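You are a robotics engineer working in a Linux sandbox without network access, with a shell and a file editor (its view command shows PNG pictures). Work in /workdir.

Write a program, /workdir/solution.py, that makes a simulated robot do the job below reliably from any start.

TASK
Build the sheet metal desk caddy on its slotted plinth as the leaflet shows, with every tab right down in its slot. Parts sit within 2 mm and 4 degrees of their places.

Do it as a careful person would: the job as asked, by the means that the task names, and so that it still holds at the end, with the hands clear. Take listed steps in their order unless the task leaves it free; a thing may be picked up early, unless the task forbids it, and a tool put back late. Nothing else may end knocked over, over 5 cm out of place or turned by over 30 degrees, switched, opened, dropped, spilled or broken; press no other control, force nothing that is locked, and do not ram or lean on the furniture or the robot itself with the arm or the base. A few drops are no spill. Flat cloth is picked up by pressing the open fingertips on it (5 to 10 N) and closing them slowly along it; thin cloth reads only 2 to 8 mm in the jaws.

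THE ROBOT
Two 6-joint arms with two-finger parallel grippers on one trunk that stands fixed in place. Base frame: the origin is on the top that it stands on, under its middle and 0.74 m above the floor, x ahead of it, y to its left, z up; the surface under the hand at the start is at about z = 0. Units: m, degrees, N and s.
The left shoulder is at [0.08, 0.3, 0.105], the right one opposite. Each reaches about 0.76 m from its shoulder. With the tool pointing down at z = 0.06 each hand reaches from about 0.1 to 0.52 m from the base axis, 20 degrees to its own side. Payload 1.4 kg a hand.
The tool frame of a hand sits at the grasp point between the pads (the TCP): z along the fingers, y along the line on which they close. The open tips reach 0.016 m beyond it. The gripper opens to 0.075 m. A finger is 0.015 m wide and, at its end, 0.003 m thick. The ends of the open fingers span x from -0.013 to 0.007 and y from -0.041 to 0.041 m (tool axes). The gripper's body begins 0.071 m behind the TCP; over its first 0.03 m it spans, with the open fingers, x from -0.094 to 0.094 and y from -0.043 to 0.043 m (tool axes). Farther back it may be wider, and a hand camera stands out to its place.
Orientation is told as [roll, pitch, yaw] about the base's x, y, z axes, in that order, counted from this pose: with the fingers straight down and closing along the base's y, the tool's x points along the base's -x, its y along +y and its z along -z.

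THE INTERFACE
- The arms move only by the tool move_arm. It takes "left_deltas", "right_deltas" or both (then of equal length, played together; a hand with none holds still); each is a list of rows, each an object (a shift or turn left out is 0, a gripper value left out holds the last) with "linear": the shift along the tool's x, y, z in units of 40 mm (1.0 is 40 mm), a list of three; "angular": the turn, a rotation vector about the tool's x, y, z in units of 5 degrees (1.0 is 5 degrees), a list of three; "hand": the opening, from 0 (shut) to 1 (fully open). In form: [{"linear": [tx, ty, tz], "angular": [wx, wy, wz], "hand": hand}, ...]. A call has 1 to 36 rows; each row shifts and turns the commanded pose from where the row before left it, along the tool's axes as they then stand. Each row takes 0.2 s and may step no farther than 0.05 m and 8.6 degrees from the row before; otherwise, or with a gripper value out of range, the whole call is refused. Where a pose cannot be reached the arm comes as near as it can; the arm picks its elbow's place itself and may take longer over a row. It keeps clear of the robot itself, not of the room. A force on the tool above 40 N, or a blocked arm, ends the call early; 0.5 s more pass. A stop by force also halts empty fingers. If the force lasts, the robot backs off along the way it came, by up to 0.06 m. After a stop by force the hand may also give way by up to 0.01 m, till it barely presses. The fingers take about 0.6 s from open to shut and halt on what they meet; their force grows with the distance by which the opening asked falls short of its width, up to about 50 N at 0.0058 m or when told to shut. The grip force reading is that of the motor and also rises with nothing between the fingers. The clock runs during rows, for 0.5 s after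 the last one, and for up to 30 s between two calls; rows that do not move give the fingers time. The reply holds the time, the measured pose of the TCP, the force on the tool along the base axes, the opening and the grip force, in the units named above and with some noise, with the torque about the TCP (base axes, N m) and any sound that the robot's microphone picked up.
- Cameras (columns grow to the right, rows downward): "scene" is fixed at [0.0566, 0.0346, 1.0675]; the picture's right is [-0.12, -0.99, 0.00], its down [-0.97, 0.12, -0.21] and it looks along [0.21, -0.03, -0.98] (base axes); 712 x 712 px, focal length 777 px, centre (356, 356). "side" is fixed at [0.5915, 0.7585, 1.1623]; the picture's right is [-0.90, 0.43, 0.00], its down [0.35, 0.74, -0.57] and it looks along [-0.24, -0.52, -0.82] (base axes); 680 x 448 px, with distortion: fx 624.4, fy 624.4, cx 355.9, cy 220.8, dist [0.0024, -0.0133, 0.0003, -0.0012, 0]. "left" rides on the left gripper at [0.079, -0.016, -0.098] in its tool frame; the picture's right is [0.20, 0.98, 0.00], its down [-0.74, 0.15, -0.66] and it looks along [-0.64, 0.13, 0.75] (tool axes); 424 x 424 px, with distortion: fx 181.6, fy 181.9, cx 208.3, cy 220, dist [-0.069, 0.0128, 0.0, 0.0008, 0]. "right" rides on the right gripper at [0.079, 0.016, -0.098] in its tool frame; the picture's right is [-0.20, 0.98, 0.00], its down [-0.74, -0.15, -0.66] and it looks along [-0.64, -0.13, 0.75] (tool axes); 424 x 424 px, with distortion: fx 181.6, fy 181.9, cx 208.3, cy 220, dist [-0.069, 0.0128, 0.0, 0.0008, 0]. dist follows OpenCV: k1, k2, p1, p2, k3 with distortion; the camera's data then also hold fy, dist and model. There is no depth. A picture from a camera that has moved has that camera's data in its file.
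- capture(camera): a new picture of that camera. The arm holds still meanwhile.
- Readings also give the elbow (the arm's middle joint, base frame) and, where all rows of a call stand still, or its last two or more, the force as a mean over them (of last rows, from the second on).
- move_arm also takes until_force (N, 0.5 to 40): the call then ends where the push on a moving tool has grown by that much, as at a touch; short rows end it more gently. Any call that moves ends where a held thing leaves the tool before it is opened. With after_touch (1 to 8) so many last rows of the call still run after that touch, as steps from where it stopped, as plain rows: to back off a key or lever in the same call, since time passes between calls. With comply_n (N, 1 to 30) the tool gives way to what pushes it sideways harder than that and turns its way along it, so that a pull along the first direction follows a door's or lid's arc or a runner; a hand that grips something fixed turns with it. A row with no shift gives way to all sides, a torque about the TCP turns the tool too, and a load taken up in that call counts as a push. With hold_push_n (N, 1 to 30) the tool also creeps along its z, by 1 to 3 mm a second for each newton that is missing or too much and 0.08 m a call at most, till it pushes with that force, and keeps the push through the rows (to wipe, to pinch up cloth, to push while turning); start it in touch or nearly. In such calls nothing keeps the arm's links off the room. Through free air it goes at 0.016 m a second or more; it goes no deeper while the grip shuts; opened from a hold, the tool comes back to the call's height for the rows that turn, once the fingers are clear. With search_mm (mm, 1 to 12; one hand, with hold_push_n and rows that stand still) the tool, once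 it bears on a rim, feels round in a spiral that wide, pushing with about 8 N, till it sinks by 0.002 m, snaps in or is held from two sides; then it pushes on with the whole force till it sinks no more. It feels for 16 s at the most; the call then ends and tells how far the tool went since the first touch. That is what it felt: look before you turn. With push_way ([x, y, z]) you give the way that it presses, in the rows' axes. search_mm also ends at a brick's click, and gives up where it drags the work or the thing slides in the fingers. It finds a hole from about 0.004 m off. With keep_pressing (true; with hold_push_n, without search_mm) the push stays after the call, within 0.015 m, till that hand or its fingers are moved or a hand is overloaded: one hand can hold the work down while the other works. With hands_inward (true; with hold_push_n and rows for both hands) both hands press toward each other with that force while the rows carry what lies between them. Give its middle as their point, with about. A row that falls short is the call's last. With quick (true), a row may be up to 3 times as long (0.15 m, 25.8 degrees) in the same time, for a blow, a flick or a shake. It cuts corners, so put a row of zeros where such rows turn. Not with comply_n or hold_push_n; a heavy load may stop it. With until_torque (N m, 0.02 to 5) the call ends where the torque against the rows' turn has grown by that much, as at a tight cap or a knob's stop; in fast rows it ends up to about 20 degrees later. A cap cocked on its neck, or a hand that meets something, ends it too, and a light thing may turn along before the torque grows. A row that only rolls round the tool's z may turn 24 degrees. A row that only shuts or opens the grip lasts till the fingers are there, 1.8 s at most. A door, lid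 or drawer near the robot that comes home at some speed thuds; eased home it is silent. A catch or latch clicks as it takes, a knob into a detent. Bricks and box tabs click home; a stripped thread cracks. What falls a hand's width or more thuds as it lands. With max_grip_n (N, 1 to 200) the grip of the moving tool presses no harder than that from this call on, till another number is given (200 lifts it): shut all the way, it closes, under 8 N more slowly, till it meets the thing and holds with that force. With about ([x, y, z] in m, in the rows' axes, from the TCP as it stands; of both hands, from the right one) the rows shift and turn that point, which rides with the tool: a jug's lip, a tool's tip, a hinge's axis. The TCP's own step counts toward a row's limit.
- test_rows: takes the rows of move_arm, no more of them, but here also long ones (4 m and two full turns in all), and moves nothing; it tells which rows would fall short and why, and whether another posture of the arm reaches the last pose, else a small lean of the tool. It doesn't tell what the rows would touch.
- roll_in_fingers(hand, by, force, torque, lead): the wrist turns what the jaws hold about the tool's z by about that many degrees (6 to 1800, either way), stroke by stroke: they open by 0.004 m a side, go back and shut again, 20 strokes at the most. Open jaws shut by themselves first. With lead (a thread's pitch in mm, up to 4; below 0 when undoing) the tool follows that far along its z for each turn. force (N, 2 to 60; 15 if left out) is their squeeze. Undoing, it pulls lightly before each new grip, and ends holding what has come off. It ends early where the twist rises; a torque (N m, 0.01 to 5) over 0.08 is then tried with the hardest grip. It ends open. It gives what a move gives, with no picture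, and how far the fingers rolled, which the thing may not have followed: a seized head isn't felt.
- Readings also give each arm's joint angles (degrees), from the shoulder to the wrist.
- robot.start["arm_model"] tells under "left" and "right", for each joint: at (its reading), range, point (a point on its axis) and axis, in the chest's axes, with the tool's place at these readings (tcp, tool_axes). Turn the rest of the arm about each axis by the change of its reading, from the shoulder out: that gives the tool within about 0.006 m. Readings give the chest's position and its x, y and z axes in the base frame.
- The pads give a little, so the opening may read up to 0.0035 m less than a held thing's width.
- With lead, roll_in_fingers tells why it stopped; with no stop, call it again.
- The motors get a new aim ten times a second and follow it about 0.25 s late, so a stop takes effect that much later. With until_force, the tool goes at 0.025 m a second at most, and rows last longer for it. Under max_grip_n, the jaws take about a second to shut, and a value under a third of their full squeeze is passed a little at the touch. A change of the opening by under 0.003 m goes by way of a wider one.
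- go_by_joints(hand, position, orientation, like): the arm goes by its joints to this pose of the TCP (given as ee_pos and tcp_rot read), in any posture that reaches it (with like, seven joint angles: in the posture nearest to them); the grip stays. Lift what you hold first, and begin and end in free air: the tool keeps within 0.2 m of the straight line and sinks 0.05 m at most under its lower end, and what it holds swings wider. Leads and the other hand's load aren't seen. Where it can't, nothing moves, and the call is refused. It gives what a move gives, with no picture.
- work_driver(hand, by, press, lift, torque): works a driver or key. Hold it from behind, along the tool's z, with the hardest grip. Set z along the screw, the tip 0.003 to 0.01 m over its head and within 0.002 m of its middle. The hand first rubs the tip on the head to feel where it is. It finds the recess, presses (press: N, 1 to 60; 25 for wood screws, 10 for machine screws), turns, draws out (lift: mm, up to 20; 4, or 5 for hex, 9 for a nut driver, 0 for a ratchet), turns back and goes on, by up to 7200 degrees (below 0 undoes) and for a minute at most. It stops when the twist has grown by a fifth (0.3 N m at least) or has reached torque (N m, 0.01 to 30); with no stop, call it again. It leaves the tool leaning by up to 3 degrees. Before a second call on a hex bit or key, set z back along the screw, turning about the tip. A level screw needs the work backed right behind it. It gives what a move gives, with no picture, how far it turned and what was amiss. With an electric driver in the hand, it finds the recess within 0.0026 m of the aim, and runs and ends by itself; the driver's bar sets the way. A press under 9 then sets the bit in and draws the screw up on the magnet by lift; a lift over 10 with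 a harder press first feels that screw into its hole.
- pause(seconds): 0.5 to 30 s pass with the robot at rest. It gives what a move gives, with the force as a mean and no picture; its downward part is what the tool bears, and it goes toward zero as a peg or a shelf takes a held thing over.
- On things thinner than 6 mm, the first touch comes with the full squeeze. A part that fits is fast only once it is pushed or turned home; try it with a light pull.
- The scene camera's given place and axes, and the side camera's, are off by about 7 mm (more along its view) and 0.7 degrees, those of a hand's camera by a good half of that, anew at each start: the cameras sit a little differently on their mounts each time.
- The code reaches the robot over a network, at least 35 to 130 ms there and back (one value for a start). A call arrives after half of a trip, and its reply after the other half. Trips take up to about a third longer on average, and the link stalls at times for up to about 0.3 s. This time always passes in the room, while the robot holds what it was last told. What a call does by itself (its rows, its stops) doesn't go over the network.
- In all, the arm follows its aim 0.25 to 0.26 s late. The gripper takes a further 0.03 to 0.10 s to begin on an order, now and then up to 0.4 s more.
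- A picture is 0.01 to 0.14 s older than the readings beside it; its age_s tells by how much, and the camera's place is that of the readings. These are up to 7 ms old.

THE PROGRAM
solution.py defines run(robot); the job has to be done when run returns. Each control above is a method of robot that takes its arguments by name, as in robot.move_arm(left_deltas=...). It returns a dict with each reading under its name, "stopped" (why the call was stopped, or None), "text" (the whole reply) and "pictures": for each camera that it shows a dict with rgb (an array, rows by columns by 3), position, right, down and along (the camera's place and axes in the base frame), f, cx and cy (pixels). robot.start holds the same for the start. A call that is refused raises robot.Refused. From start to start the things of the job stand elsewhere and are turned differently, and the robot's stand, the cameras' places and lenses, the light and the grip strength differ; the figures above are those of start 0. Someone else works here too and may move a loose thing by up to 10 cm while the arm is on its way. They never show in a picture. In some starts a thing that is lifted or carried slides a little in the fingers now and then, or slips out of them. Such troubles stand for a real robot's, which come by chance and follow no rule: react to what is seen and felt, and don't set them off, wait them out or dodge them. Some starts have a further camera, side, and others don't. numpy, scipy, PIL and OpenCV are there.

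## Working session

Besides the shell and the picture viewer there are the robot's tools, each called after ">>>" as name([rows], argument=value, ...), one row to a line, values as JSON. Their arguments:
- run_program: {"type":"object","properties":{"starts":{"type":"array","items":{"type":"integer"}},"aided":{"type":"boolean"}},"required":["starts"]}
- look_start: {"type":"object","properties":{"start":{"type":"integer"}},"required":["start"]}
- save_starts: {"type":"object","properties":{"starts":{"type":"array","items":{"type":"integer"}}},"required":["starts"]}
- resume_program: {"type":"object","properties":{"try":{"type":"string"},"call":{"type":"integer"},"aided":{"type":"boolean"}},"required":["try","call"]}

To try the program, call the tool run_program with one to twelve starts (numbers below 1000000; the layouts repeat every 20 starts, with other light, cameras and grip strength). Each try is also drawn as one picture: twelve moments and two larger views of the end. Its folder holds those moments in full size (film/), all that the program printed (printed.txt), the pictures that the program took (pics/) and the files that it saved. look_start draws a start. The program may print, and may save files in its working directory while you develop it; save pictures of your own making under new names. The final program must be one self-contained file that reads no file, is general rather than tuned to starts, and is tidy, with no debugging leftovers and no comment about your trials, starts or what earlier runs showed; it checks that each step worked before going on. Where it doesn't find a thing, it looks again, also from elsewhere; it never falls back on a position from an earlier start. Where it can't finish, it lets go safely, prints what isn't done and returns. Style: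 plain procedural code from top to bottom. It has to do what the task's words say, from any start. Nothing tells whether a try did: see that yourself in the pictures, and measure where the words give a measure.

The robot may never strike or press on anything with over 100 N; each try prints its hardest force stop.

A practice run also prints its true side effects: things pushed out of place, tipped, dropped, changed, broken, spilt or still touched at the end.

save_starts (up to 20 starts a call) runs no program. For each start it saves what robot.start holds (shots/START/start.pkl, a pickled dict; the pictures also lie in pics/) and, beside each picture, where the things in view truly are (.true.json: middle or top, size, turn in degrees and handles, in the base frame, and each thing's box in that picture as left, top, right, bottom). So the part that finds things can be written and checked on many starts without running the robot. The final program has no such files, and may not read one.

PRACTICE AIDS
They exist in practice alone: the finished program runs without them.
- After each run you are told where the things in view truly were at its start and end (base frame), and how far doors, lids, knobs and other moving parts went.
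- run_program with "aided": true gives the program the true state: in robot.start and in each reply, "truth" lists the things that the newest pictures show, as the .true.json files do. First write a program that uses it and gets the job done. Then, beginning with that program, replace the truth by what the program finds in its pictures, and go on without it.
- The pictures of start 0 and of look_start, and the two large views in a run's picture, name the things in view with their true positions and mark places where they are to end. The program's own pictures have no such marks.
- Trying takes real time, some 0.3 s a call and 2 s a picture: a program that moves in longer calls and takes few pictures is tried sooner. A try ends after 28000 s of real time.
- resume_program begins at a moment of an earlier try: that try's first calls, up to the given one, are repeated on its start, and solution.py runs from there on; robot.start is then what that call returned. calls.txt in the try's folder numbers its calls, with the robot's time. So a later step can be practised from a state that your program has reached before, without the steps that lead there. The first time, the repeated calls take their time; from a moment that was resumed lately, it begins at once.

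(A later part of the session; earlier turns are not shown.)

```bash
cd /workdir; cat src/f_plan.py; cat dev/wrap.py
```

```text
# ---------------------------------------------------------------- choosing grasps and places

LIFT = 20 * MM
SPARE = 8 * MM
LOOSE = 2.5 * MM
REGRASP = 3.0


@functools.cache
def grasps_of(name):
    """Ways to hold a part, across it or by a wall: the tool's poses in its frame, the widths and their awkwardness."""
    model = MODEL[name]
    w, d, h = model["size"]
    ex, ey, up = np.eye(3)
    holds = [(share * length * along, n, width, 2 * abs(share) + 1.5 * (abs(share) > 0.4))
             for n, width, along, length in ((ex, w, ey, d), (ey, d, ex, w)) if width <= 50
             for share in ((-0.47, 0.47) if model["open"] and n[1] else (-0.27, 0, 0.27))]
    pinches = []
    for a, b, n in model["walls"]:
        for share in (-0.28, -0.13, 0, 0.28) if model["open"] and n[0] else (-0.28, 0, 0.28):
            point = (a + b) / 2 + share * (b - a) - n
            holds.append((point, n, 2, 0.3 + norm(point) / 50))
            if model["open"] and n[1] and share and h <= 50:
                pinches += [(point + h / 2 * up, up, h, -n, lean, 2.5) for lean in np.arange(-60, 61, 15)]
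    depth = min(12, h / 2 - 3)
    ways = [(lean, h - depth, 0) for lean in np.arange(-90, 91, 7.5)]
    ways += [(lean, h - 0.55 * depth, 0.6) for lean in np.arange(-60, 61, 7.5)]
    ways += [(side * lean, h / 2, 0) for side in (1, -1) for lean in np.arange(45, 136, 15)]
    ways += [(180 + side * lean, 0.55 * depth, 0.6) for side in (1, -1) for lean in (7.5, 22.5, 37.5, 45, 52.5, 67.5)]
    pinches += [(point + height * up, n, width, -up, lean, cost + shallow)
                for (point, n, width, cost), (lean, height, shallow) in itertools.product(holds, ways)]
    grasps = []
    for (point, n, width, inward, lean, cost), side in itertools.product(pinches, (1, -1)):
        y = side * n
        z = inward * np.cos(lean * DEG) + np.cross(inward, y) * np.sin(lean * DEG)
        grasps.append((frame(np.c_[np.cross(y, z), y, z], (point - 7 * z) * MM), width * MM,
                       cost + (min(abs(wrap(lean, 180)), 50) / 45) ** 2))
    poses, widths, costs = map(np.array, zip(*grasps))
    own, free = np.c_[model["cloud"], np.full(len(model["cloud"]), 1 * MM)], np.ones(len(poses), bool)
    for width, gap in itertools.product(set(widths), (LOOSE + 2 * MM, SPARE)):
        free[widths == width] &= ball_gaps(poses[widths == width], hand_solids(width + 2 * gap), own) > 2 * MM
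    return dict(poses=poses[free], widths=widths[free], costs=costs[free])


def seats(job, name):
    """The poses in which a part sits in its slots."""
    model = MODEL[name]
    return job["pose"][PLINTH] @ model["seat"] @ turn(2, np.arange(model["turns"]) * 2 * np.pi / model["turns"])


def staging(job, name, seat):
    """The pose beside its neighbours from which a part slides in over its slots."""
    aside = job["pose"][PLINTH][:3, :2] @ DESIGN[name]["aside"] * MM
    return shift(aside[0], aside[1], LIFT + 2 * MM) @ seat


def way_out(arm, T, margin=3 * DEG):
    """Postures from a grasp back to where the fingertips are clear of the part."""
    return leaned_out(arm, T[..., None, :, :] @ [shift(z=-back * MM) for back in (0, 9, 18, 27, 36)], margin)


def strain(arm, q):
    """How near postures (..., 6) come to the ends of the joints' ranges."""
    asked = q - arm["offsets"]
    slack = np.minimum(asked - np.maximum(LOW, np.array([-180, -180, -62, -180, -68, -180]) * DEG), HIGH - asked)
    return np.exp(-slack / (5 * DEG)).sum(-1) + 0.5 * q[..., 4] ** 2


def built_solids(job):
    """The face planes, in the base frame, of the plinth and the parts in it."""
    return np.concatenate([MODEL[name]["planes"] @ inv(job["pose"][name]) for name in [PLINTH] + job["placed"]])


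def blindness(job, arm, name, seat, grasp, width):
    """The cost of seeing little of a part's lower rim and tabs as they stand on their slots."""
    model = MODEL[name]
    edges = model["edges"][model["edges"][:, 2] < 0.5 * MM]
    solids = np.concatenate([model["planes"], planes_of(apply(grasp, fingers(width))), built_solids(job) @ shift(z=TAB) @ seat])
    shown = ~ray_hits((grasp @ arm["mount"])[:3, 3], edges[:, :3] + 0.3 * MM * (edges[:, 6:9] + edges[:, 9:12]), solids)
    return 6 * np.exp(-shown.sum() / 6)


def access(job, hand, name, room, pose, grasps, width, seat, margin):
    """How awkward it is to take or leave a part at a pose with each of these grasps; infinite where it can't be done."""
    arm, T, costs = job[hand], pose @ grasps, np.full(len(grasps), np.inf)
    exact = joints_for(arm["base"], raised(T, np.array([0, TAB + 5 * MM if seat else 4 * MM])))
    aloft = leaned_out(arm, (staging(job, name, pose) if seat else shift(z=LIFT) @ pose) @ grasps, margin)
    q = np.concatenate([way_out(arm, T, margin), exact[:, 1:]], 1)
    some = np.nonzero(reachable(arm, exact, margin).all(1) & np.isfinite(q).all((1, 2)) & np.isfinite(aloft).all(1))[0]
    if not len(some):
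        return costs
    gaps = clearance(arm, q[some].reshape(-1, 6), width + 2 * LOOSE, room).reshape(len(some), -1).min(1)
    loaded = clearance(arm, aloft[some], width, room, (MODEL[name]["hull"], inv(grasps[some])))
    for i, gap in zip(some, np.where(loaded > (1.5 if seat else -6) * MM, gaps, 0)):
        if gap > 1.5 * MM:
            costs[i] = (strain(arm, exact[i]).max() + np.exp(-(gap - 2 * MM) / (5 * MM))
                        + (blindness(job, arm, name, pose, grasps[i], width) if seat else 0)
                        + sum(4 * np.exp(-(apart(T[i], tried) / 0.07) ** 2) for tried in job["failed"][name]))
    return costs


def rough_access(job, poses, grasps):
    """Like access, but by reach and the table alone, for each pose, hand and grasp."""
    costs = np.full((len(poses), 2, len(grasps["poses"])), np.inf, np.float32)
    for width in set(grasps["widths"]):
        some = np.nonzero(grasps["widths"] == width)[0]
        corners = apply(grasps["poses"][some], hand_solids(width + 2 * LOOSE).reshape(-1, 3))
        for level in np.unique(poses[:, 2].round(5), axis=0):
            s = np.nonzero((poses[:, 2].round(5) == level).all(1))[0]
            g = some[(corners @ level[:3]).min(1) + level[3] > 1.5 * MM]
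            for h, hand in enumerate(HANDS):
                q = joints_for(job[hand]["base"], poses[s, None] @ grasps["poses"][g])
                costs[s[:, None], h, g] = np.where(reachable(job[hand], q, 1 * DEG), strain(job[hand], q), np.inf)
    return costs


def free_spots(job, name, rests):
    """Poses, for each of these ways to lie, in which the part could be put down on the bare table, and their costs."""
    model, room = MODEL[name], surroundings(job, "left", [name])
    places = np.array(list(itertools.product(np.arange(0.08, 0.5, 0.015), np.arange(-0.45, 0.46, 0.015), [0.0])))
    low = room["balls"][room["balls"][:, 2] < 0.11]
    gaps = np.minimum(cdist(places[:, :2], low[:, :2]).min(1), outside(room["planes"], places + [0, 0, 5 * MM]))
    reach = cdist(places[:, :2], np.array(list(SHOULDER.values()))[:, :2])
    spots, costs = [], []
    for rest in rests:
        slack = gaps - norm(apply(rest, model["hull"])[:, :2]).max()
        merit = np.where((slack > 0.015) & (reach.min(1) > 0.17), np.minimum(slack, 0.06) - 0.1 * np.abs(places[:, 1]), -1)
        yaws = np.arange(0, 360 / (model["turns"] if tilt_of(rest) < 10 * DEG else 1), 22.5) * DEG
        for _ in range(24):
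            best = merit.argmax()
            if merit[best] > -1:
                spots += list(shift(*places[best]) @ turn(2, yaws) @ rest)
                costs += [np.exp(-slack[best] / 0.03) + (tilt_of(rest) > 10 * DEG)] * len(yaws)
                merit[norm(places - places[best]) < 0.055 + 0.12 * abs(places[best, 1])] = -1
    return np.array(spots).reshape(-1, 4, 4), REGRASP + np.array(costs)


def plan_part(job, name, aside=False):
    """The next step toward a part's seat, by way of the table where no one grasp takes it there.

    Gives the hand, the grasp, its width, where the part goes and whether that is its seat; or None.
    With aside, the held part goes to the table in any case.
    """
    model, grasps, held = MODEL[name], grasps_of(name), job["held"]
    if held:
        grasps = {key: np.r_[grasps[key], [value]] for key, value in
                  (("poses", held["grasp"]), ("widths", held["width"]), ("costs", 0.0))}
    rooms = [surroundings(job, hand, [name]) for hand in HANDS]
    goals, last = seats(job, name), len(grasps["poses"]) - 1
    poses, fees = np.r_[[goals[0] if held else job["pose"][name]], goals], np.r_[np.inf, np.zeros(len(goals))]
    reach = rough_access(job, poses, grasps)
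    if aside:
        reach[:, :, last] = np.inf
    checked, best = np.isinf(reach), (np.inf, None)
    for rests, good_enough in (([], 6), (model["rests"][:1], 14), (model["rests"][1:], np.inf)):
        spots, crowding = free_spots(job, name, rests)
        more = rough_access(job, spots, grasps) + 0.7
        poses, fees, reach, checked = np.r_[poses, spots], np.r_[fees, crowding], np.r_[reach, more], np.r_[checked, np.isinf(more)]
        for _ in range(300):
            way, cost = cheapest_way(reach, fees, grasps["costs"], (HANDS.index(held["hand"]), last) if held else None)
            doubtful = [(s, h, g) for s, h, g in way if not checked[s, h, g]]
            if not doubtful:
                best = min(best, (cost, way), key=lambda choice: choice[0])
                break
            for s, h, g in doubtful:
                alike = np.nonzero(~checked[s, h] & (grasps["widths"] == grasps["widths"][g]))[0]
                alike = alike[np.argsort(apart(grasps["poses"][alike], grasps["poses"][g]))[:1 if held and g == last else 40]]
                reach[s, h, alike] = access(job, HANDS[h], name, rooms[h], poses[s], grasps["poses"][alike], grasps["widths"][g],
                                            fees[s] == 0, (1 if held and g == last else 3) * DEG)
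                checked[s, h, alike] = True
        print("DEV stage", len(poses), _, best[0])
        if best[0] < good_enough:
            break
    if not best[1]:
        return None
    s, h, g = best[1][0 if held else 1]
    return dict(hand=HANDS[h], grasp=grasps["poses"][g], width=grasps["widths"][g], pose=poses[s], seat=fees[s] == 0, cost=best[0])


def cheapest_way(reach, fees, grasp_costs, holding):
    """The (pose, hand, grasp) of each taking and leaving between pose 0, or a hold, and a pose without a fee; and the cost."""
    onward, carrying = np.where(fees == 0, 0, np.inf), []
    for _ in range(4):
        some = np.nonzero(np.isfinite(onward))[0]
        totals = reach[some] + onward[some, None, None].astype(np.float32)
        carrying.append((totals.min(0), some, totals))
        onward = np.where(fees == 0, 0, fees + (reach + (carrying[-1][0] + grasp_costs).astype(np.float32)).min((1, 2)))
    way, s, total = [], 0, None
    for to_go, some, totals in carrying[::-1]:
        if not way and holding:
            (h, g), total = holding, to_go[holding]
        else:
            costs = reach[s] + to_go + grasp_costs
            h, g = np.unravel_index(costs.argmin(), costs.shape)
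            total = total or costs[h, g]
            way.append((s, h, g))
        s = some[totals[:, h, g].argmin()]
        way.append((s, h, g))
        if fees[s] == 0:
            break
    return (way, total) if np.isfinite(total) else ([], np.inf)


import sys,os,pickle,time,traceback
sys.path.insert(0,'/workdir/dev')
import sol
from lib0 import Log
def run(robot):
    R=Log(robot);t0=time.process_time()
    import builtins
    P=builtins.print
    def pr(*a,**k): P('[%d]'%(len(R.L)-1),*a,**k)
    sol.print=pr
    bi=sol.build_in
    def build_in(job,name):
        pickle.dump({k:v for k,v in job.items() if k!='robot'},open('job_%d.pkl'%(len(R.L)-1),'wb'))
        pr('==== BUILD',name,'cpu %.0f'%(time.process_time()-t0))
        return bi(job,name)
    sol.build_in=build_in
    try: sol.run(R)
    finally:
        R.save();P('cpu %.0f calls %d'%(time.process_time()-t0,len(R.L)))
```

View /workdir/runs/017_start1/film.png

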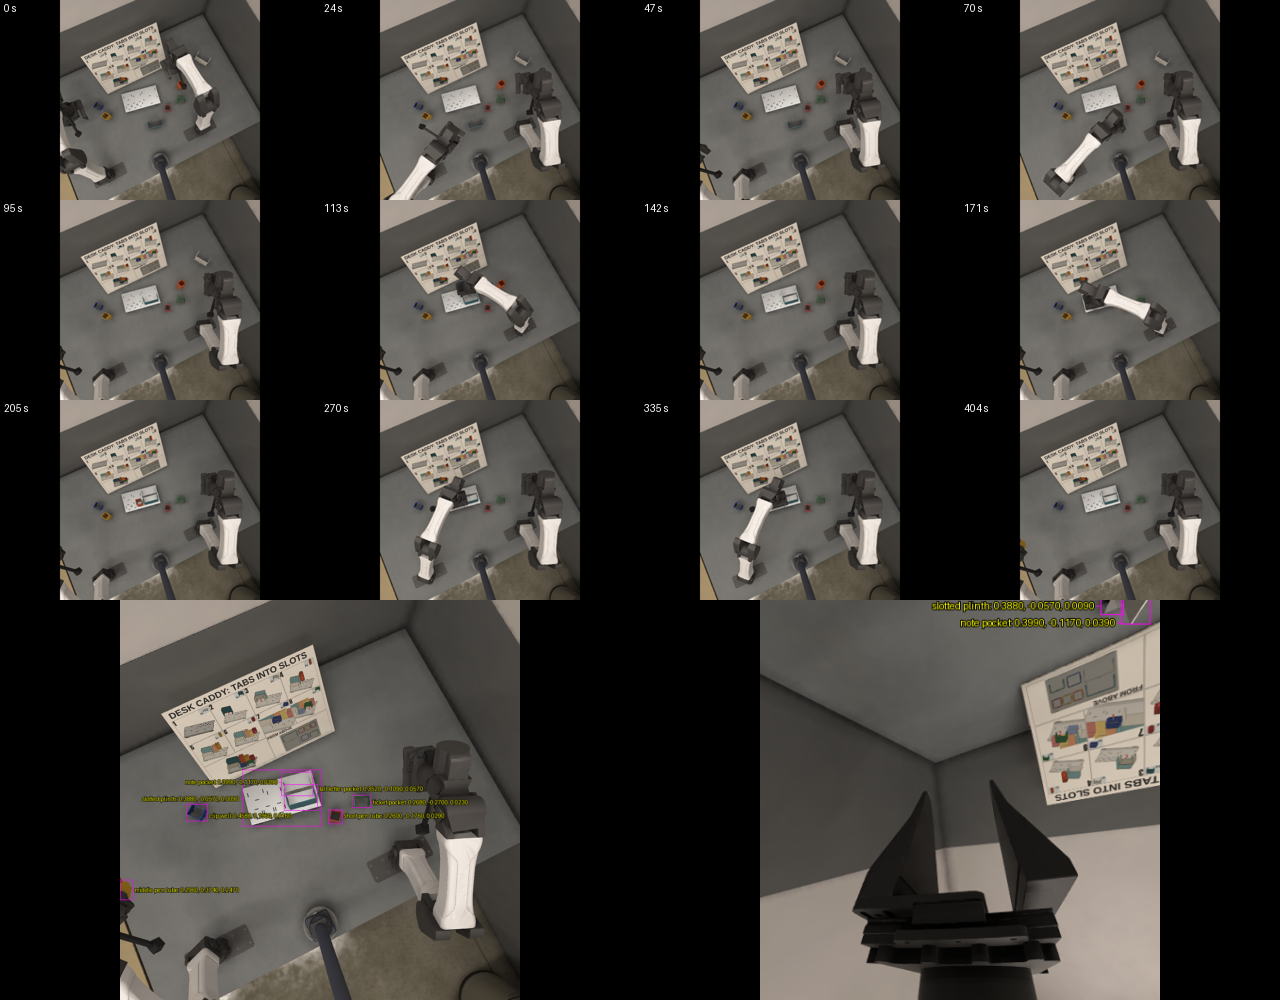

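```bash
cd /workdir; cat dev/seefit.py dev/replay.py; cat src/a_geo.py; ls runs/017_start1/pics | head -80
```

```text
# usage: seefit.py run jobcall call... : replays sight() on logged pictures
from viz import *
import sol,io,contextlib
def load(run):
    return pickle.load(open(f'/workdir/runs/{run}/log.pkl','rb'))
def crop(run,calls,S=2,cols=3,box=None):
    L=load(run);ims=[]
    for c in calls:
        n,k,o=L[c];p=o['pictures'][k['camera']];im=p['rgb'][...,::-1]
        if box: im=im[box[1]:box[3],box[0]:box[2]]
        im=cv2.resize((255*(im/255)**.75).astype(np.uint8),None,fx=S,fy=S,interpolation=cv2.INTER_CUBIC);cv2.putText(im,str(c),(5,20),0,.7,(0,0,255),2);ims.append(im)
    sheet(ims,cols)
if __name__=='__main__':
    crop(sys.argv[1],[int(x) for x in sys.argv[4:]],float(sys.argv[2]),int(sys.argv[3]))
# replays a logged run offline through the current code as long as calls match in kind
from viz import *
import sol,io,contextlib,copy
class Done(Exception): pass
class Fake:
    def __init__(s,L,i): s.L=L;s.i=i;s.start=L[0][2]
    def capture(s,camera): return s.L[s.i][2]
def load(run): return pickle.load(open(f'/workdir/runs/{run}/log.pkl','rb'))
def job_at(run,n): return pickle.load(open(f'/workdir/runs/{run}/job_{n}.pkl','rb'))
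def goto(job,L,c):
    job['robot']=Fake(L,c)
    j=c
    while 'left_ee_pos' not in L[j][2]: j-=1
    take_readings(job,L[j][2])
def quiet(f,*a):
    with contextlib.redirect_stdout(io.StringIO()): return f(*a)
def rgb_of(L,c): return L[c][2]['pictures'][L[c][1]['camera']]['rgb']
def hold(job,name,hand,idx,fine=False):
    g=grasps_of(name,fine);job['held']=dict(name=name,hand=hand,grasp=g['poses'][idx],width=g['widths'][idx]);job['pose'].pop(name,None)
"""Builds the sheet metal desk caddy: seven parts, in the leaflet's order, tabs into slots.

The scene camera finds the things roughly. The hand cameras fit the parts' and the plinth's
edges exactly, so each part is steered onto its slots by sight and then felt home.
"""
import functools
import itertools

import cv2
import numpy as np
from scipy.optimize import least_squares
from scipy.sparse.csgraph import dijkstra
from scipy.spatial import ConvexHull
from scipy.spatial.distance import cdist
from scipy.spatial.transform import Rotation

MM = 0.001
DEG = np.pi / 180
HANDS = ("left", "right")


# ---------------------------------------------------------------- poses

def shift(x=0.0, y=0.0, z=0.0):
    T = np.eye(4)
    T[:3, 3] = x, y, z
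    return T


def turn(axis, angle):
    """Turn about axis 0, 1 or 2; an array of angles gives a stack of poses."""
    angle = np.asarray(angle, float)
    T = np.zeros(angle.shape + (4, 4))
    i, j = (axis + 1) % 3, (axis + 2) % 3
    T[..., 3, 3] = T[..., axis, axis] = 1
    T[..., i, i] = T[..., j, j] = np.cos(angle)
    T[..., j, i] = np.sin(angle)
    T[..., i, j] = -np.sin(angle)
    return T


def frame(R, p):
    T = np.eye(4)
    T[:3, :3], T[:3, 3] = R, p
    return T


def inv(T):
    return np.linalg.inv(T)


def twist(v):
    """The pose of a six-vector: shift, then rotation vector."""
    return frame(cv2.Rodrigues(np.array(v[3:], float))[0], v[:3])


def untwist(T):
    return np.r_[T[:3, 3], Rotation.from_matrix(T[:3, :3]).as_rotvec()]


def apply(T, points):
    return points @ np.swapaxes(T[..., :3, :3], -1, -2) + T[..., None, :3, 3]


def yaw_of(T):
    return np.arctan2(T[1, 0] - T[0, 1], T[0, 0] + T[1, 1])


def tilt_of(T):
    return np.arccos(np.clip(T[2, 2], -1, 1))


def wrap(angle, period=2 * np.pi):
    return (angle + period / 2) % period - period / 2


def norm(v):
    return np.linalg.norm(v, axis=-1)


def unit(v):
    return v / (norm(v)[..., None] + 1e-12)


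# ---------------------------------------------------------------- solids

def block(x0, x1, y0, y1, z0, z1):
    """Corners of a box given in millimetres."""
    return np.array(list(itertools.product((x0, x1), (y0, y1), (z0, z1))), float) * MM


def planes_of(blocks):
    """Outward face planes (n, 6, 4) of six-faced convex solids given by their corners (n, 8, 3)."""
    faces = blocks[:, [[0, 1, 2, 3], [4, 5, 6, 7], [0, 1, 4, 5], [2, 3, 6, 7], [0, 2, 4, 6], [1, 3, 5, 7]]]
    n = unit(np.cross(faces[:, :, 3] - faces[:, :, 0], faces[:, :, 2] - faces[:, :, 1]))
    n *= np.sign((n * (faces.mean(2) - blocks.mean(1)[:, None])).sum(-1))[..., None]
    return np.concatenate([n, -(faces * n[:, :, None]).sum(-1).max(-1)[..., None]], -1)


def ray_hits(eye, points, planes, start=0.0, end=1.0, grow=0.0):
    """Whether the ray from eye through each point meets a solid between these shares of its length."""
    if not len(planes):
        return np.zeros(len(points), bool)
    outside = planes[..., :3] @ eye + planes[..., 3] - grow
    slope = np.tensordot(points - eye, planes[..., :3], (1, 2))
    t = -outside / np.where(np.abs(slope) < 1e-12, 1e-12, slope)
    enter = np.where(slope <= -1e-12, t, -np.inf).max(-1)
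    leave = np.where(slope > -1e-12, t, np.inf).min(-1)
    return (np.maximum(enter, start) < np.minimum(leave, end)).any(-1)


# ---------------------------------------------------------------- the caddy

TAB = 8 * MM
PLINTH_TOP = 18 * MM
BEND = 3.0
PLINTH = "plinth"

# In the leaflet's order: width, depth and height, the place on the plinth (all in mm),
# the walls that bear a tab, whether the front is open, and the paint's hue (degrees in Cb, Cr).
DESIGN = {
    "tall letter pocket": dict(size=(86, 41, 85), place=(-58, 26.5), aside=(0, 0), tabs="lrb", open=True, hue=-63),
    "note pocket": dict(size=(86, 41, 50), place=(-58, -21.5), aside=(0, -10), tabs="lrb", open=True, hue=None),
    "tall pen tube": dict(size=(32, 32, 90), place=(12, 31), aside=(8, 0), tabs="lrbf", open=False, hue=124),
    "middle pen tube": dict(size=(32, 32, 70), place=(48, 31), aside=(12, 0), tabs="lrbf", open=False, hue=151),
    "short pen tube": dict(size=(32, 32, 50), place=(84, 31), aside=(12, 0), tabs="lrbf", open=False, hue=110),
    "clip well": dict(size=(44, 36, 24), place=(18, -25), aside=(6, -4), tabs="lr", open=False, hue=-23),
    "ticket pocket": dict(size=(50, 31, 38), place=(75, -26.5), aside=(6, -4), tabs="lrb", open=True, hue=-117),
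}


def tabs_of(design):
    """Each tab's middle, the direction along its wall and the wall's outward normal."""
    w, d, _ = design["size"]
    side_y = 8 - d / 2 if design["open"] else 0
    spots = {"l": ((1 - w / 2, side_y), (-1, 0)), "r": ((w / 2 - 1, side_y), (1, 0)),
             "b": ((0, d / 2 - 1), (0, 1)), "f": ((0, 1 - d / 2), (0, -1))}
    return [(np.array([*p, 0.0]), np.array([-n[1], n[0], 0.0]), np.array([*n, 0.0]))
            for p, n in (spots[k] for k in design["tabs"])]


def edge(a, b, face1, face2, kind=0, pitch=2.0):
    """Rows of (point, tangent, the two faces' normals, kind) along an edge given in millimetres."""
    a, b = np.array(a, float), np.array(b, float)
    n = max(1, round(norm(b - a) / pitch))
    return [np.r_[(a + (b - a) * (i + 0.5) / n) * MM, unit(b - a), face1, face2, kind] for i in range(n)]


def resting_poses(blocks, turns):
    """The ways in which a part can lie on a level top at z = 0, the upright one first."""
    volumes = np.ptp(blocks, axis=1).prod(1)
    middle = volumes @ blocks.mean(1) / volumes.sum()
    faces = ConvexHull(blocks.reshape(-1, 3)).equations
    poses = []
    for *normal, offset in faces[np.argsort(faces[:, 2])]:
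        normal = np.array(normal)
        foot = middle - normal * (normal @ middle + offset)
        inside = faces[faces[:, :3] @ normal < 0.9999] @ np.r_[foot, 1]
        alike = turn(2, np.arange(turns) * 2 * np.pi / turns)[:, :3, :3] @ normal
        if inside.max() < -0.02 * MM and all((alike @ -T[2, :3]).max() < 0.98 for T in poses):
            R = Rotation.align_vectors([[0, 0, -1]], [normal])[0].as_matrix()
            poses.append(frame(R, np.r_[-(R @ middle)[:2] * (len(poses) > 0), -offset]))
    return poses


def part_model(design):
    """A part's solids, edges and bends; its origin lies in the middle of its lower rim."""
    w, d, h = design["size"]
    x, y = w / 2, d / 2
    up, ex, ey = np.eye(3)[2], np.eye(3)[0], np.eye(3)[1]
    front = -y if design["open"] else BEND - y
    walls = [(np.array([s * x, front, 0]), np.array([s * x, y - BEND, 0]), s * ex) for s in (-1, 1)]
    walls += [(np.array([BEND - x, s * y, 0]), np.array([x - BEND, s * y, 0]), s * ey)
              for s in ((1,) if design["open"] else (1, -1))]
    corners = [(sx, sy) for sx in (-1, 1) for sy in ((1,) if design["open"] else (1, -1))]
    tabs = tabs_of(design)
    blocks, edges = [], []
    for a, b, n in walls:
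        ends = np.array([a, b, a - 2 * n, b - 2 * n])
        low, high = ends.min(0), ends.max(0)
        blocks.append(block(low[0], high[0], low[1], high[1], 0, h))
        for inset, face in ((0, n), (2, -n)):
            edges += edge(a - inset * n + h * up, b - inset * n + h * up, face, up)
            edges += [e for e in edge(a - inset * n, b - inset * n, face, -up)
                      if all(norm(e[:3] / MM - p) > 7.5 for p, _, _ in tabs)]
            if design["open"] and n[0]:
                edges += edge(a - inset * n + up, a - inset * n + (h - 1) * up, face, -ey)
    for sx, sy in corners:
        blocks.append(block(*sorted((sx * (x - BEND), sx * (x - 0.8))), *sorted((sy * (y - BEND), sy * (y - 0.8))), 0, h))
    for p, t, n in tabs:
        ends = np.array([p - 5.5 * t - n, p + 5.5 * t + n])
        low, high = ends.min(0), ends.max(0)
        blocks.append(block(low[0], high[0], low[1], high[1], -8, 0))
        for s in (-1, 1):
            edges += edge(p + s * n - 4 * t - 8 * up, p + s * n + 4 * t - 8 * up, s * n, -up, pitch=1.4)
            for k in (-1, 1):
                edges += edge(p + s * n + 6 * k * t - 1.5 * up, p + s * n + 6 * k * t - 5 * up, s * n, k * t)
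    blocks = np.array(blocks)
    rim = [a - n + (b - a) * s for a, b, n in walls for s in np.linspace(-0.03, 1.03, 2 + int(norm(b - a) / 5))]
    cloud = np.array([p + z * up for p in rim for z in np.linspace(0, h, 2 + h // 15)]) * MM
    turns = 1 if design["open"] else 4 if w == d else 2
    return dict(design, blocks=blocks, planes=planes_of(blocks), edges=np.array(edges), cloud=cloud,
                bends=[(np.array([sx * (x - BEND), sy * (y - BEND), 0]) * MM, sx, sy) for sx, sy in corners],
                height=h * MM, hull=block(-x, x, -y, y, -8, h),
                tips=np.array([p + k * 4.5 * t - 8 * up for p, t, _ in tabs for k in (-1, 1)]) * MM,
                seat=shift(*np.array(design["place"]) * MM),
                turns=turns, walls=walls, rests=resting_poses(blocks, turns))


def plinth_model():
    """The plinth's slots and outline; its origin lies in the middle of its top."""
    up, ex = np.eye(3)[2], np.eye(3)[0]
    slots, edges = [], []
    for design in DESIGN.values():
        for p, t, n in tabs_of(design):
            p = p + [*design["place"], 0]
            slots.append(np.array([p + 6.5 * a * t + 1.5 * b * n for a, b in ((-1, -1), (-1, 1), (1, 1), (1, -1))]) * MM)
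            for s in (-1, 1):
                edges += edge(p + s * 1.5 * n - 5 * t, p + s * 1.5 * n + 5 * t, up, -s * n, kind=1, pitch=3.3)
                edges += edge(p + s * 6.5 * t - 0.5 * n, p + s * 6.5 * t + 0.5 * n, up, -s * t, kind=1)
    for s in (-1, 1):
        edges += edge((110 * s, -54, 0), (110 * s, 54, 0), up, s * ex, kind=2, pitch=5)
    blocks = block(-110, 110, -58, 58, -18, -0.2)[None]
    cloud = np.array(list(itertools.product(np.linspace(-110, 110, 12), np.linspace(-60, 60, 7), [0.0]))) * MM
    return dict(blocks=blocks, planes=planes_of(blocks), edges=np.array(edges), bends=[], hue=None,
                slots=np.array(slots), cloud=cloud, hull=block(-110, 110, -61, 61, -18, 0))


MODEL = {name: part_model(design) for name, design in DESIGN.items()}
MODEL[PLINTH] = plinth_model()

# The leaflet leans back from its lower edge, whose middle is its origin; its stand lies behind it.
LEAFLET_FACE = turn(1, 28 * DEG)
LEAFLET = np.array([apply(LEAFLET_FACE, block(-10, 10, -220, 220, 0, 308)), block(-20, 195, -220, 220, 0, 14),
                    block(100, 195, -175, 175, 0, 185)])


000_left.json
000_left.png
000_right.json
000_right.png
000_scene.json
000_scene.png
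000_side.json
000_side.png
006_scene.json
006_scene.png
008_left.json
008_left.png
011_left.json
011_left.png
014_left.json
014_left.png
018_right.json
018_right.png
021_right.json
021_right.png
023_right.json
023_right.png
026_scene.json
026_scene.png
027_scene.json
027_scene.png
030_right.json
030_right.png
032_right.json
032_right.png
035_scene.json
035_scene.png
038_left.json
038_left.png
040_left.json
040_left.png
046_left.json
046_left.png
048_left.json
048_left.png
055_left.json
055_left.png
060_left.json
060_left.png
063_scene.json
063_scene.png
066_right.json
066_right.png
068_right.json
068_right.png
074_right.json
074_right.png
076_right.json
076_right.png
081_right.json
081_right.png
087_right.json
087_right.png
092_right.json
092_right.png
100_right.json
100_right.png
106_right.json
106_right.png
109_scene.json
109_scene.png
111_right.json
111_right.png
113_right.json
113_right.png
119_right.json
119_right.png
122_right.json
122_right.png
126_right.json
126_right.png
132_right.json
132_right.png
137_right.json
137_right.png
```

```bash
cd /workdir/dev; export OMP_NUM_THREADS=1; python seefit.py 017_start1 1.1 3 139 148 150 157 162 168 198 203 221
```

```text
(no output)
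```

View /workdir/v/a.png

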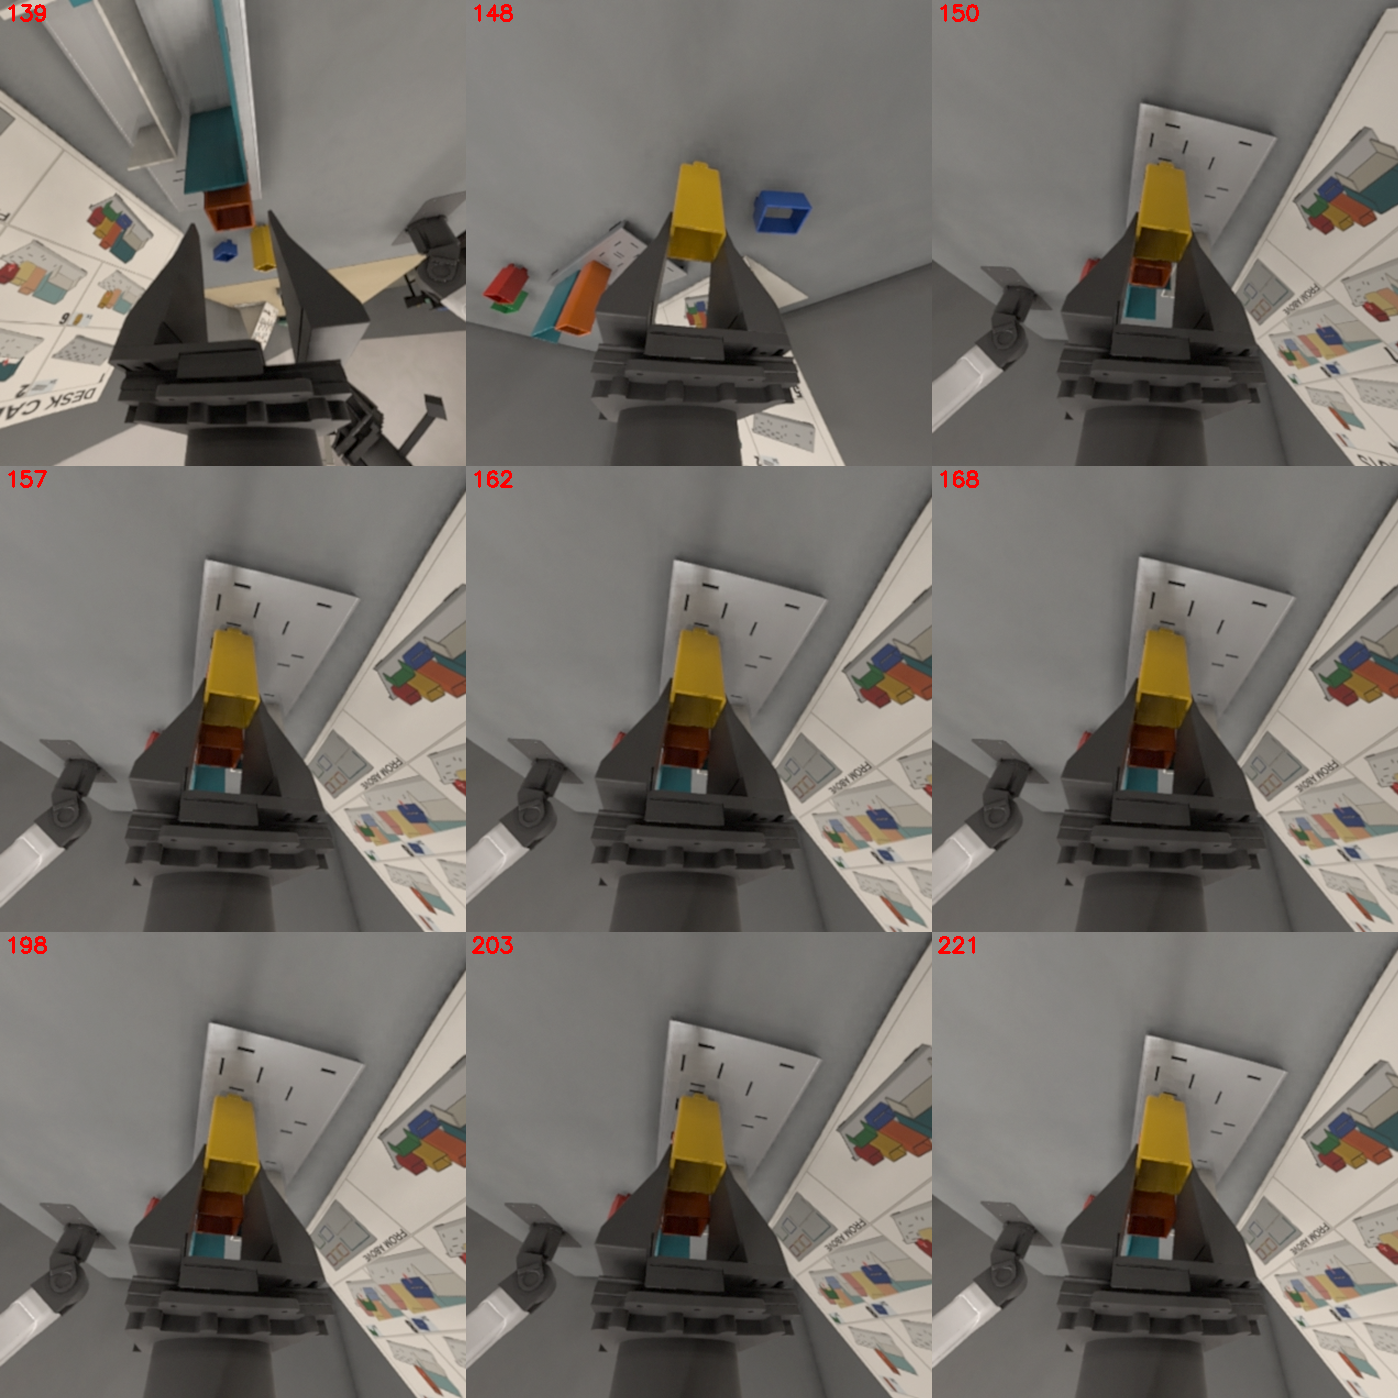

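```bash
cd /workdir; cat src/b_arm.py src/e_room.py
```

```text
# ---------------------------------------------------------------- the arms

# Joints here: base yaw, shoulder, elbow, wrist pitch, wrist yaw, roll; all zero with the
# upper arm upright and the forearm and the tool pointing ahead.
LOW = np.array([-148, -88, -88, -88, -88, -118]) * DEG
HIGH = np.array([148, 118, 85, 88, 88, 118]) * DEG
LINKS = [(2, shift()), (1, shift(0.02)), (1, shift(z=0.264)), (1, shift(0.245, 0, 0.06)), (2, shift(0.074)), (0, shift())]
TOOL = shift(0.1663, 0, -0.044) @ turn(1, 90 * DEG)
FINGERS_DOWN = turn(1, np.pi)
FULL_OPENING = 75 * MM
PARK = np.array([0, -28, 5, 72, 0, 0]) * DEG
SHOULDER = {"left": np.array([0.06, 0.3, 0.105]), "right": np.array([0.06, -0.3, 0.105])}
# The arms' foot plates, and the scene camera's pole with its flange.
FITTINGS = np.array([block(15, 105, 190, 410, 0, 25), block(15, 105, -410, -190, 0, 25),
                     block(-60, 60, -60, 60, 0, 30), block(-45, 45, -45, 45, 0, 120), block(-28, 28, -28, 28, 0, 700)])


def link_frames(base, q):
    """The frame after each joint, and the tool's, for joint angles (..., 6)."""
    T, frames = shift(*base), []
    for i, (axis, offset) in enumerate(LINKS):
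        T = T @ offset @ turn(axis, q[..., i])
        frames.append(T)
    return frames + [T @ TOOL]


def tool_at(base, q):
    return link_frames(base, q)[-1]


def joints_for(base, T):
    """Joint angles (..., 6) for tool poses (..., 4, 4), NaN where they are out of reach."""
    wrist = T @ inv(TOOL)
    x, y, z = np.moveaxis(wrist[..., :3, 3] - base, -1, 0)
    yaw = np.arctan2(y, x)
    wrist = turn(2, -yaw) @ wrist
    swing = np.arcsin(np.clip(wrist[..., 1, 0], -1, 1))
    pitch = np.arctan2(-wrist[..., 2, 0], wrist[..., 0, 0])
    out, up = np.hypot(x, y) - 0.02 - 0.074 * np.cos(pitch), z + 0.074 * np.sin(pitch)
    upper, fore = 0.264, np.hypot(0.245, 0.06)
    cosine = (out ** 2 + up ** 2 - upper ** 2 - fore ** 2) / (2 * upper * fore)
    bend = np.arccos(np.where(np.abs(cosine) <= 1, cosine, np.nan))
    shoulder = np.arctan2(out, up) - np.arctan2(fore * np.sin(bend), upper + fore * np.cos(bend))
    elbow = bend - np.arctan2(0.245, 0.06)
    rest = turn(2, -swing) @ turn(1, -pitch) @ wrist
    return np.stack([yaw, shoulder, elbow, pitch - shoulder - elbow, swing,
                     np.arctan2(rest[..., 2, 1], rest[..., 1, 1])], -1)


def arm_balls(base, q):
    """Centres (..., n, 3) and radii of balls that cover an arm from its shoulder to its wrist."""
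    frames = link_frames(base, q)
    spots = [(0, (0, 0, -0.04), 0.06), (1, (0, 0, 0), 0.055), (1, (0, 0, 0.066), 0.045), (1, (0, 0, 0.132), 0.045),
             (1, (0, 0, 0.198), 0.045), (2, (0, 0, 0), 0.06), (2, (0.04, 0, 0.055), 0.055), (2, (0.11, 0, 0.06), 0.045),
             (2, (0.18, 0, 0.06), 0.045), (3, (0, 0, 0), 0.055), (3, (0.074, 0, 0), 0.05), (3, (0.074, 0, 0.06), 0.048)]
    return (np.stack([frames[i][..., :3, :] @ [*p, 1] for i, p, _ in spots], -2), np.array([r for _, _, r in spots]))


def read_tool(reply, hand):
    R = Rotation.from_euler("xyz", reply[hand + "_tcp_rot"], degrees=True).as_matrix()
    return frame(R @ FINGERS_DOWN[:3, :3], reply[hand + "_ee_pos"])


def wedge(z0, x0, y0, z1, x1, y1):
    """Corners of a solid between two level rectangles given in millimetres."""
    return np.array([(x[i], y[j], z) for i in (0, 1) for j in (0, 1) for z, x, y in ((z0, x0, y0), (z1, x1, y1))], float) * MM


FINGER = np.array([wedge(16, (-6, 6), (0, 2.5), -9, (-27, 6), (0, 8)),
                   wedge(-9, (-27, 6), (0, 8), -45, (-62, 6), (2, 24)),
                   wedge(-45, (-62, 6), (2, 24), -72, (-92, 6), (3, 30))])
HAND_BODY = np.array([block(-96, 6, -48, 48, -90, -59), block(-90, -12, -33, 33, -200, -88),
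                      block(62, 102, -37, 37, -127, -82), block(-15, 80, -24, 24, -142, -103)])


def fingers(opening):
    one = FINGER + [0, opening / 2, 0]
    return np.concatenate([one, one * [1, -1, 1]])


def finger_model(opening):
    """The fingers' outline as their own camera sees it."""
    outer = [(6.5, 2.2, 15), (6.5, 7.4, -10), (6.5, 23.6, -52), (6.5, 23.6, -58.5)]
    inner = [(-8.5, 0, 11.5), (-26.5, 0.3, -9.5), (-44.5, 1, -34.5)]
    edges = []
    for side in (-1, 1):
        for line, inward in ((outer, -side), (inner, side)):
            points = (np.array(line) + [0, opening / MM / 2, 0]) * [1, side, 1]
                edges += edge(a, b, [1, 0, 0], [0, inward, 0], kind=1)
        edges += edge((6.5, side * (opening / MM / 2 + 0.6), 15), (6.5, side * (opening / MM / 2 + 1.6), 15),
                      [1, 0, 0], [0, 0, -1], kind=1, pitch=0.25)
    return dict(edges=np.array(edges), planes=NO_SOLIDS, bends=[], hue=None)


NO_SOLIDS = np.zeros((0, 6, 4))
SAME = np.eye(4)


# ---------------------------------------------------------------- keeping clear of things

ROOMY = 30 * MM


def reachable(arm, q, margin=3 * DEG):
    """Whether true joint angles (..., 6) lie within the arm's ranges, away from its weak postures."""
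    asked = q - arm["offsets"]
    return (((asked > LOW + margin) & (asked < HIGH - margin)).all(-1) & (asked[..., 2] > -62 * DEG + margin)
            & (np.abs(asked[..., 4]) < 68 * DEG - margin) & (np.abs(asked[..., 0]) < 135 * DEG))


def leaned_out(arm, T, margin=3 * DEG):
    """Joint angles for tool poses (..., 4, 4), the tool leaning outward as far as the wrist needs it; NaN if that won't do."""
    q = np.full(T.shape[:-2] + (6,), np.nan)
    for leans in ([0], range(2, 14, 2), range(14, 50, 3)):
        wanted = T[np.isnan(q[..., 0])]
        bearing = turn(2, np.arctan2(wanted[:, 1, 3] - arm["base"][1], wanted[:, 0, 3] - arm["base"][0]))
        poses = bearing @ turn(1, -np.array(leans)[:, None] * DEG) @ np.swapaxes(bearing, 1, 2) @ wanted
        poses[..., :3, 3] = wanted[:, :3, 3]
        tries = joints_for(arm["base"], poses)
        fine = reachable(arm, tries, margin)
        q[np.isnan(q[..., 0])] = np.where(fine.any(0)[:, None], tries[fine.argmax(0), np.arange(len(wanted))], np.nan)
    return q


def raised(T, rises):
    """Poses (..., 4, 4) at each of these heights over themselves (..., n, 4, 4)."""
    poses = np.repeat(T[..., None, :, :], len(rises), -3)
    poses[..., 2, 3] += rises
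    return poses


def hand_solids(opening):
    return np.concatenate([fingers(opening), HAND_BODY])


def surroundings(job, hand, without=()):
    """What an arm has to keep clear of: balls (centre and radius), solids and the walls' places."""
    balls = [np.c_[apply(pose, MODEL[name]["cloud"]),
                   np.full(len(MODEL[name]["cloud"]), 1 * MM if name in job["placed"] or name == PLINTH else 4 * MM)]
             for name, pose in job["pose"].items() if name not in without]
    solids = list(FITTINGS)
    if PLINTH in job["pose"]:
        solids.append(apply(job["pose"][PLINTH], MODEL[PLINTH]["hull"]))
    if job["leaflet"] is not None:
        solids += list(apply(job["leaflet"], LEAFLET))
        rim = np.concatenate([np.linspace(LEAFLET[0][a], LEAFLET[0][b], 30) for a, b in ((0, 1), (1, 3), (2, 3))])
        balls.append(np.c_[apply(job["leaflet"], rim), np.zeros(len(rim))])
    other = job["right" if hand == "left" else "left"]
    q = other["q"]
    balls.append(np.c_[arm_balls(other["base"], q)] + [0, 0, 0, 0.01])
    corners = apply(tool_at(other["base"], q), hand_solids(FULL_OPENING).reshape(-1, 3))
    balls.append(np.c_[corners, np.full(len(corners), 0.025)])
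    balls.append(np.array([[0, 0, z, 0.03] for z in np.arange(0.1, 0.6, 0.025)]))
    # While a part's place is unknown it may stand anywhere. No wall stands right next to a part.
    unknown = any(name not in job["pose"] and name not in without for name in DESIGN)
    return dict(balls=np.concatenate(balls), planes=planes_of(np.array(solids)), sides=job["sides"],
                floor=0.1 if unknown else 0.0)


def outside(planes, points):
    """How far points (n, 3) lie outside the nearest of these solids."""
    flat = planes.transpose(1, 0, 2).reshape(-1, 4)
    return (flat[:, :3] @ points.T + flat[:, 3:]).reshape(6, len(planes), len(points)).max(0).min(0)


def ball_gaps(poses, solids, balls):
    """For each pose, how far solids given in its frame are from the balls (p, 4) or (n, p, 4), up to ROOMY."""
    local = (balls[..., :3] - poses[:, None, :3, 3]) @ poses[:, :3, :3]
    radii = np.broadcast_to(balls[..., 3], local.shape[:2])
    beyond = np.maximum(solids.min((0, 1)) - local, local - solids.max((0, 1)))
    near = np.nonzero(np.maximum(np.maximum(beyond[..., 0], beyond[..., 1]), beyond[..., 2]) < ROOMY + radii)
    gaps = np.full(len(poses), ROOMY)
    np.minimum.at(gaps, near[0], outside(planes_of(solids), local[near]) - radii[near])
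    return gaps


def within(balls, points, distance):
    """The balls that come so near to the box around these points."""
    points = points.reshape(-1, 3)
    return balls[np.maximum(points.min(0) - balls[:, :3], balls[:, :3] - points.max(0)).max(1) < distance + balls[:, 3]]


def clearance(arm, q, opening, room, load=None):
    """The least gap to the room for each of these postures (n, 6); a load is a hull and its poses in the tool's frame."""
    T = tool_at(arm["base"], q)
    centres, radii = arm_balls(arm["base"], q)
    own = np.concatenate([centres[:, :5], np.broadcast_to(radii[:5, None] - 14 * MM, (len(q), 5, 1))], -1)
    points, sizes, gaps = [centres[:, 3:]], [radii[3:]], []
    for poses, solids in [(T, hand_solids(opening))] + ([(T @ load[1], load[0][None])] if load else []):
        points.append(apply(poses, solids.reshape(-1, 3)))
        sizes.append(np.zeros(8 * len(solids)))
        gaps += [ball_gaps(poses, solids, within(room["balls"], points[-1], ROOMY)), ball_gaps(poses, solids, own)]
    tall = within(room["balls"], centres[:, 2:], 0.06 + ROOMY)
    links = (cdist(centres[:, 2:].reshape(-1, 3), tall[:, :3]) - tall[:, 3]).min(1, initial=1)
    points, sizes = np.concatenate(points, 1), np.concatenate(sizes)
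    walls = np.min([points[..., 2] - room["floor"], 0.72 - points[..., 0], points[..., 0] + 0.25,
                    points[..., 1] - room["sides"][0], room["sides"][1] - points[..., 1],
                    outside(room["planes"], points.reshape(-1, 3)).reshape(len(q), -1)], 0)
    return np.min(gaps + [(links.reshape(len(q), -1) - radii[2:]).min(1), (walls - sizes).min(1)], 0)


def apart(A, B):
    """How far apart tool poses are, a turn counting as at a lever of 0.25 m."""
    cosine = ((A[..., :3, :3] * B[..., :3, :3]).sum((-1, -2)) - 1) / 2
    return np.maximum(norm(A[..., :3, 3] - B[..., :3, 3]), 0.25 * np.arccos(np.clip(cosine, -1, 1)))


def lengths(arm, q):
    """How far the tool goes from each posture to the next."""
    T = tool_at(arm["base"], q)
    return apart(T[1:], T[:-1])


def filled(arm, route, pace):
    """A route's postures with others between them, no farther apart than pace."""
    path = [route[0]]
    for a, b in zip(route, route[1:]):
        count = int(np.ceil(8 * lengths(arm, np.linspace(a, b, 9)).max() / pace))
        path += list(np.linspace(a, b, max(count, 1) + 1)[1:])


def waypoints(arm, start, goal, count):
    """Postures that a route may pass: its ends, those over them, some strewn between them and some drawn back."""
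    chance = np.random.default_rng(count)
    rises = np.array([0.01, 0.02, 0.035, 0.05, 0.075, 0.1, 0.13])
    climbs = [leaned_out(arm, raised(tool_at(arm["base"], q), rises)) for q in (start, goal)]
    between = start + np.clip(chance.uniform(-0.3, 1.3, (count, 2)), 0, 1)[:, [0, 0, 0, 0, 0, 1]] * (goal - start)
    T = tool_at(arm["base"], between)
    T[:, :2, 3] += chance.normal(0, 0.1, (count, 2)) * chance.random((count, 1))
    T[:, 2, 3] += 0.15 * chance.random(count) ** 2
    drawn = between[:count // 4].copy()
    drawn[:, 0] *= chance.uniform(0, 1.5, len(drawn)).clip(0, 1)
    drawn[:, 1:5] = PARK[1:5] + chance.uniform((-10, -30, -40, -20), (30, 0, 10, 20), (len(drawn), 4)) * DEG
    q = np.vstack([*climbs, leaned_out(arm, T), drawn])
    return np.vstack([start, goal, q[reachable(arm, q)]])


def find_route(arm, start, goal, opening, room, load=None):
    """Postures that lead from start to goal through free air, with a load kept low; or None."""
    ends = tool_at(arm["base"], np.array([start, goal]))
    at_ends = clearance(arm, np.array([start, goal]), opening, room, load) - 1.5 * MM

    def tightness(q):
        gaps = clearance(arm, q, opening, room, load)
        away = apart(tool_at(arm["base"], q)[:, None], ends)
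        least, wanted = (np.minimum((at_ends + slope * away).min(1), most)
                         for slope, most in ((0.05, 7 * MM), (0.25, ROOMY - (10 if load else 3) * MM)))
        return np.where(gaps < least, np.inf, np.maximum(wanted - gaps, 0) ** 2 / (8 * MM) ** 2)

    for count in (0, 200, 500):
        q = waypoints(arm, start, goal, count)
        tight = tightness(q)
        q, tight = q[np.isfinite(tight)], tight[np.isfinite(tight)]
        T = tool_at(arm["base"], q)
        spans, squares = cdist(*[q * [1, 1, 1, 0.6, 0.6, 0.35]] * 2), cdist(T[:, :3, 3], T[:, :3, 3]) ** 2 + 1e-9
        heights = apply(T @ load[1], load[0])[..., 2].min(1) if load else np.zeros(len(q))
        plain = 0.1 + spans * (1 + np.maximum(heights[:, None], heights) / 0.07)
        costs, checked, doubt = plain + np.maximum(tight[:, None], tight), np.zeros(spans.shape, bool), 0 * spans
        for _ in range(20 + count // 3):
            total, before = dijkstra(costs + doubt * ~checked, indices=1, return_predecessors=True)
            if not np.isfinite(total[0]) or (count == 0 and total[0] > 1.3 * plain[0, 1] + 0.4):
                break
            route = [0]
            while route[-1] != 1:
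                route.append(before[route[-1]])
            legs = [(a, b) for a, b in zip(route, route[1:]) if not checked[a, b]]
            if not legs:
                return q[route[1:]]
            for a, b in legs:
                path = filled(arm, q[[a, b]], 0.012)
                tight = tightness(path)
                checked[a, b] = checked[b, a] = True
                costs[a, b] = costs[b, a] = plain[a, b] + tight.max()
                # Other legs that pass near its worst place are likely to be as bad.
                worst = tool_at(arm["base"], np.median(path[tight == tight.max()], 0))[:3, 3]
                off = norm(T[:, :3, 3] - worst) ** 2
                share = np.clip((off[:, None] - off + squares) / (2 * squares), 0, 1)
                passing = off[:, None] + share * (off - off[:, None] - (1 - share) * squares)
                doubt += 0.4 * min(tight.max(), 1) * (np.exp(-passing / 0.035 ** 2) + 0.02 * spans ** 2)
    return None
```

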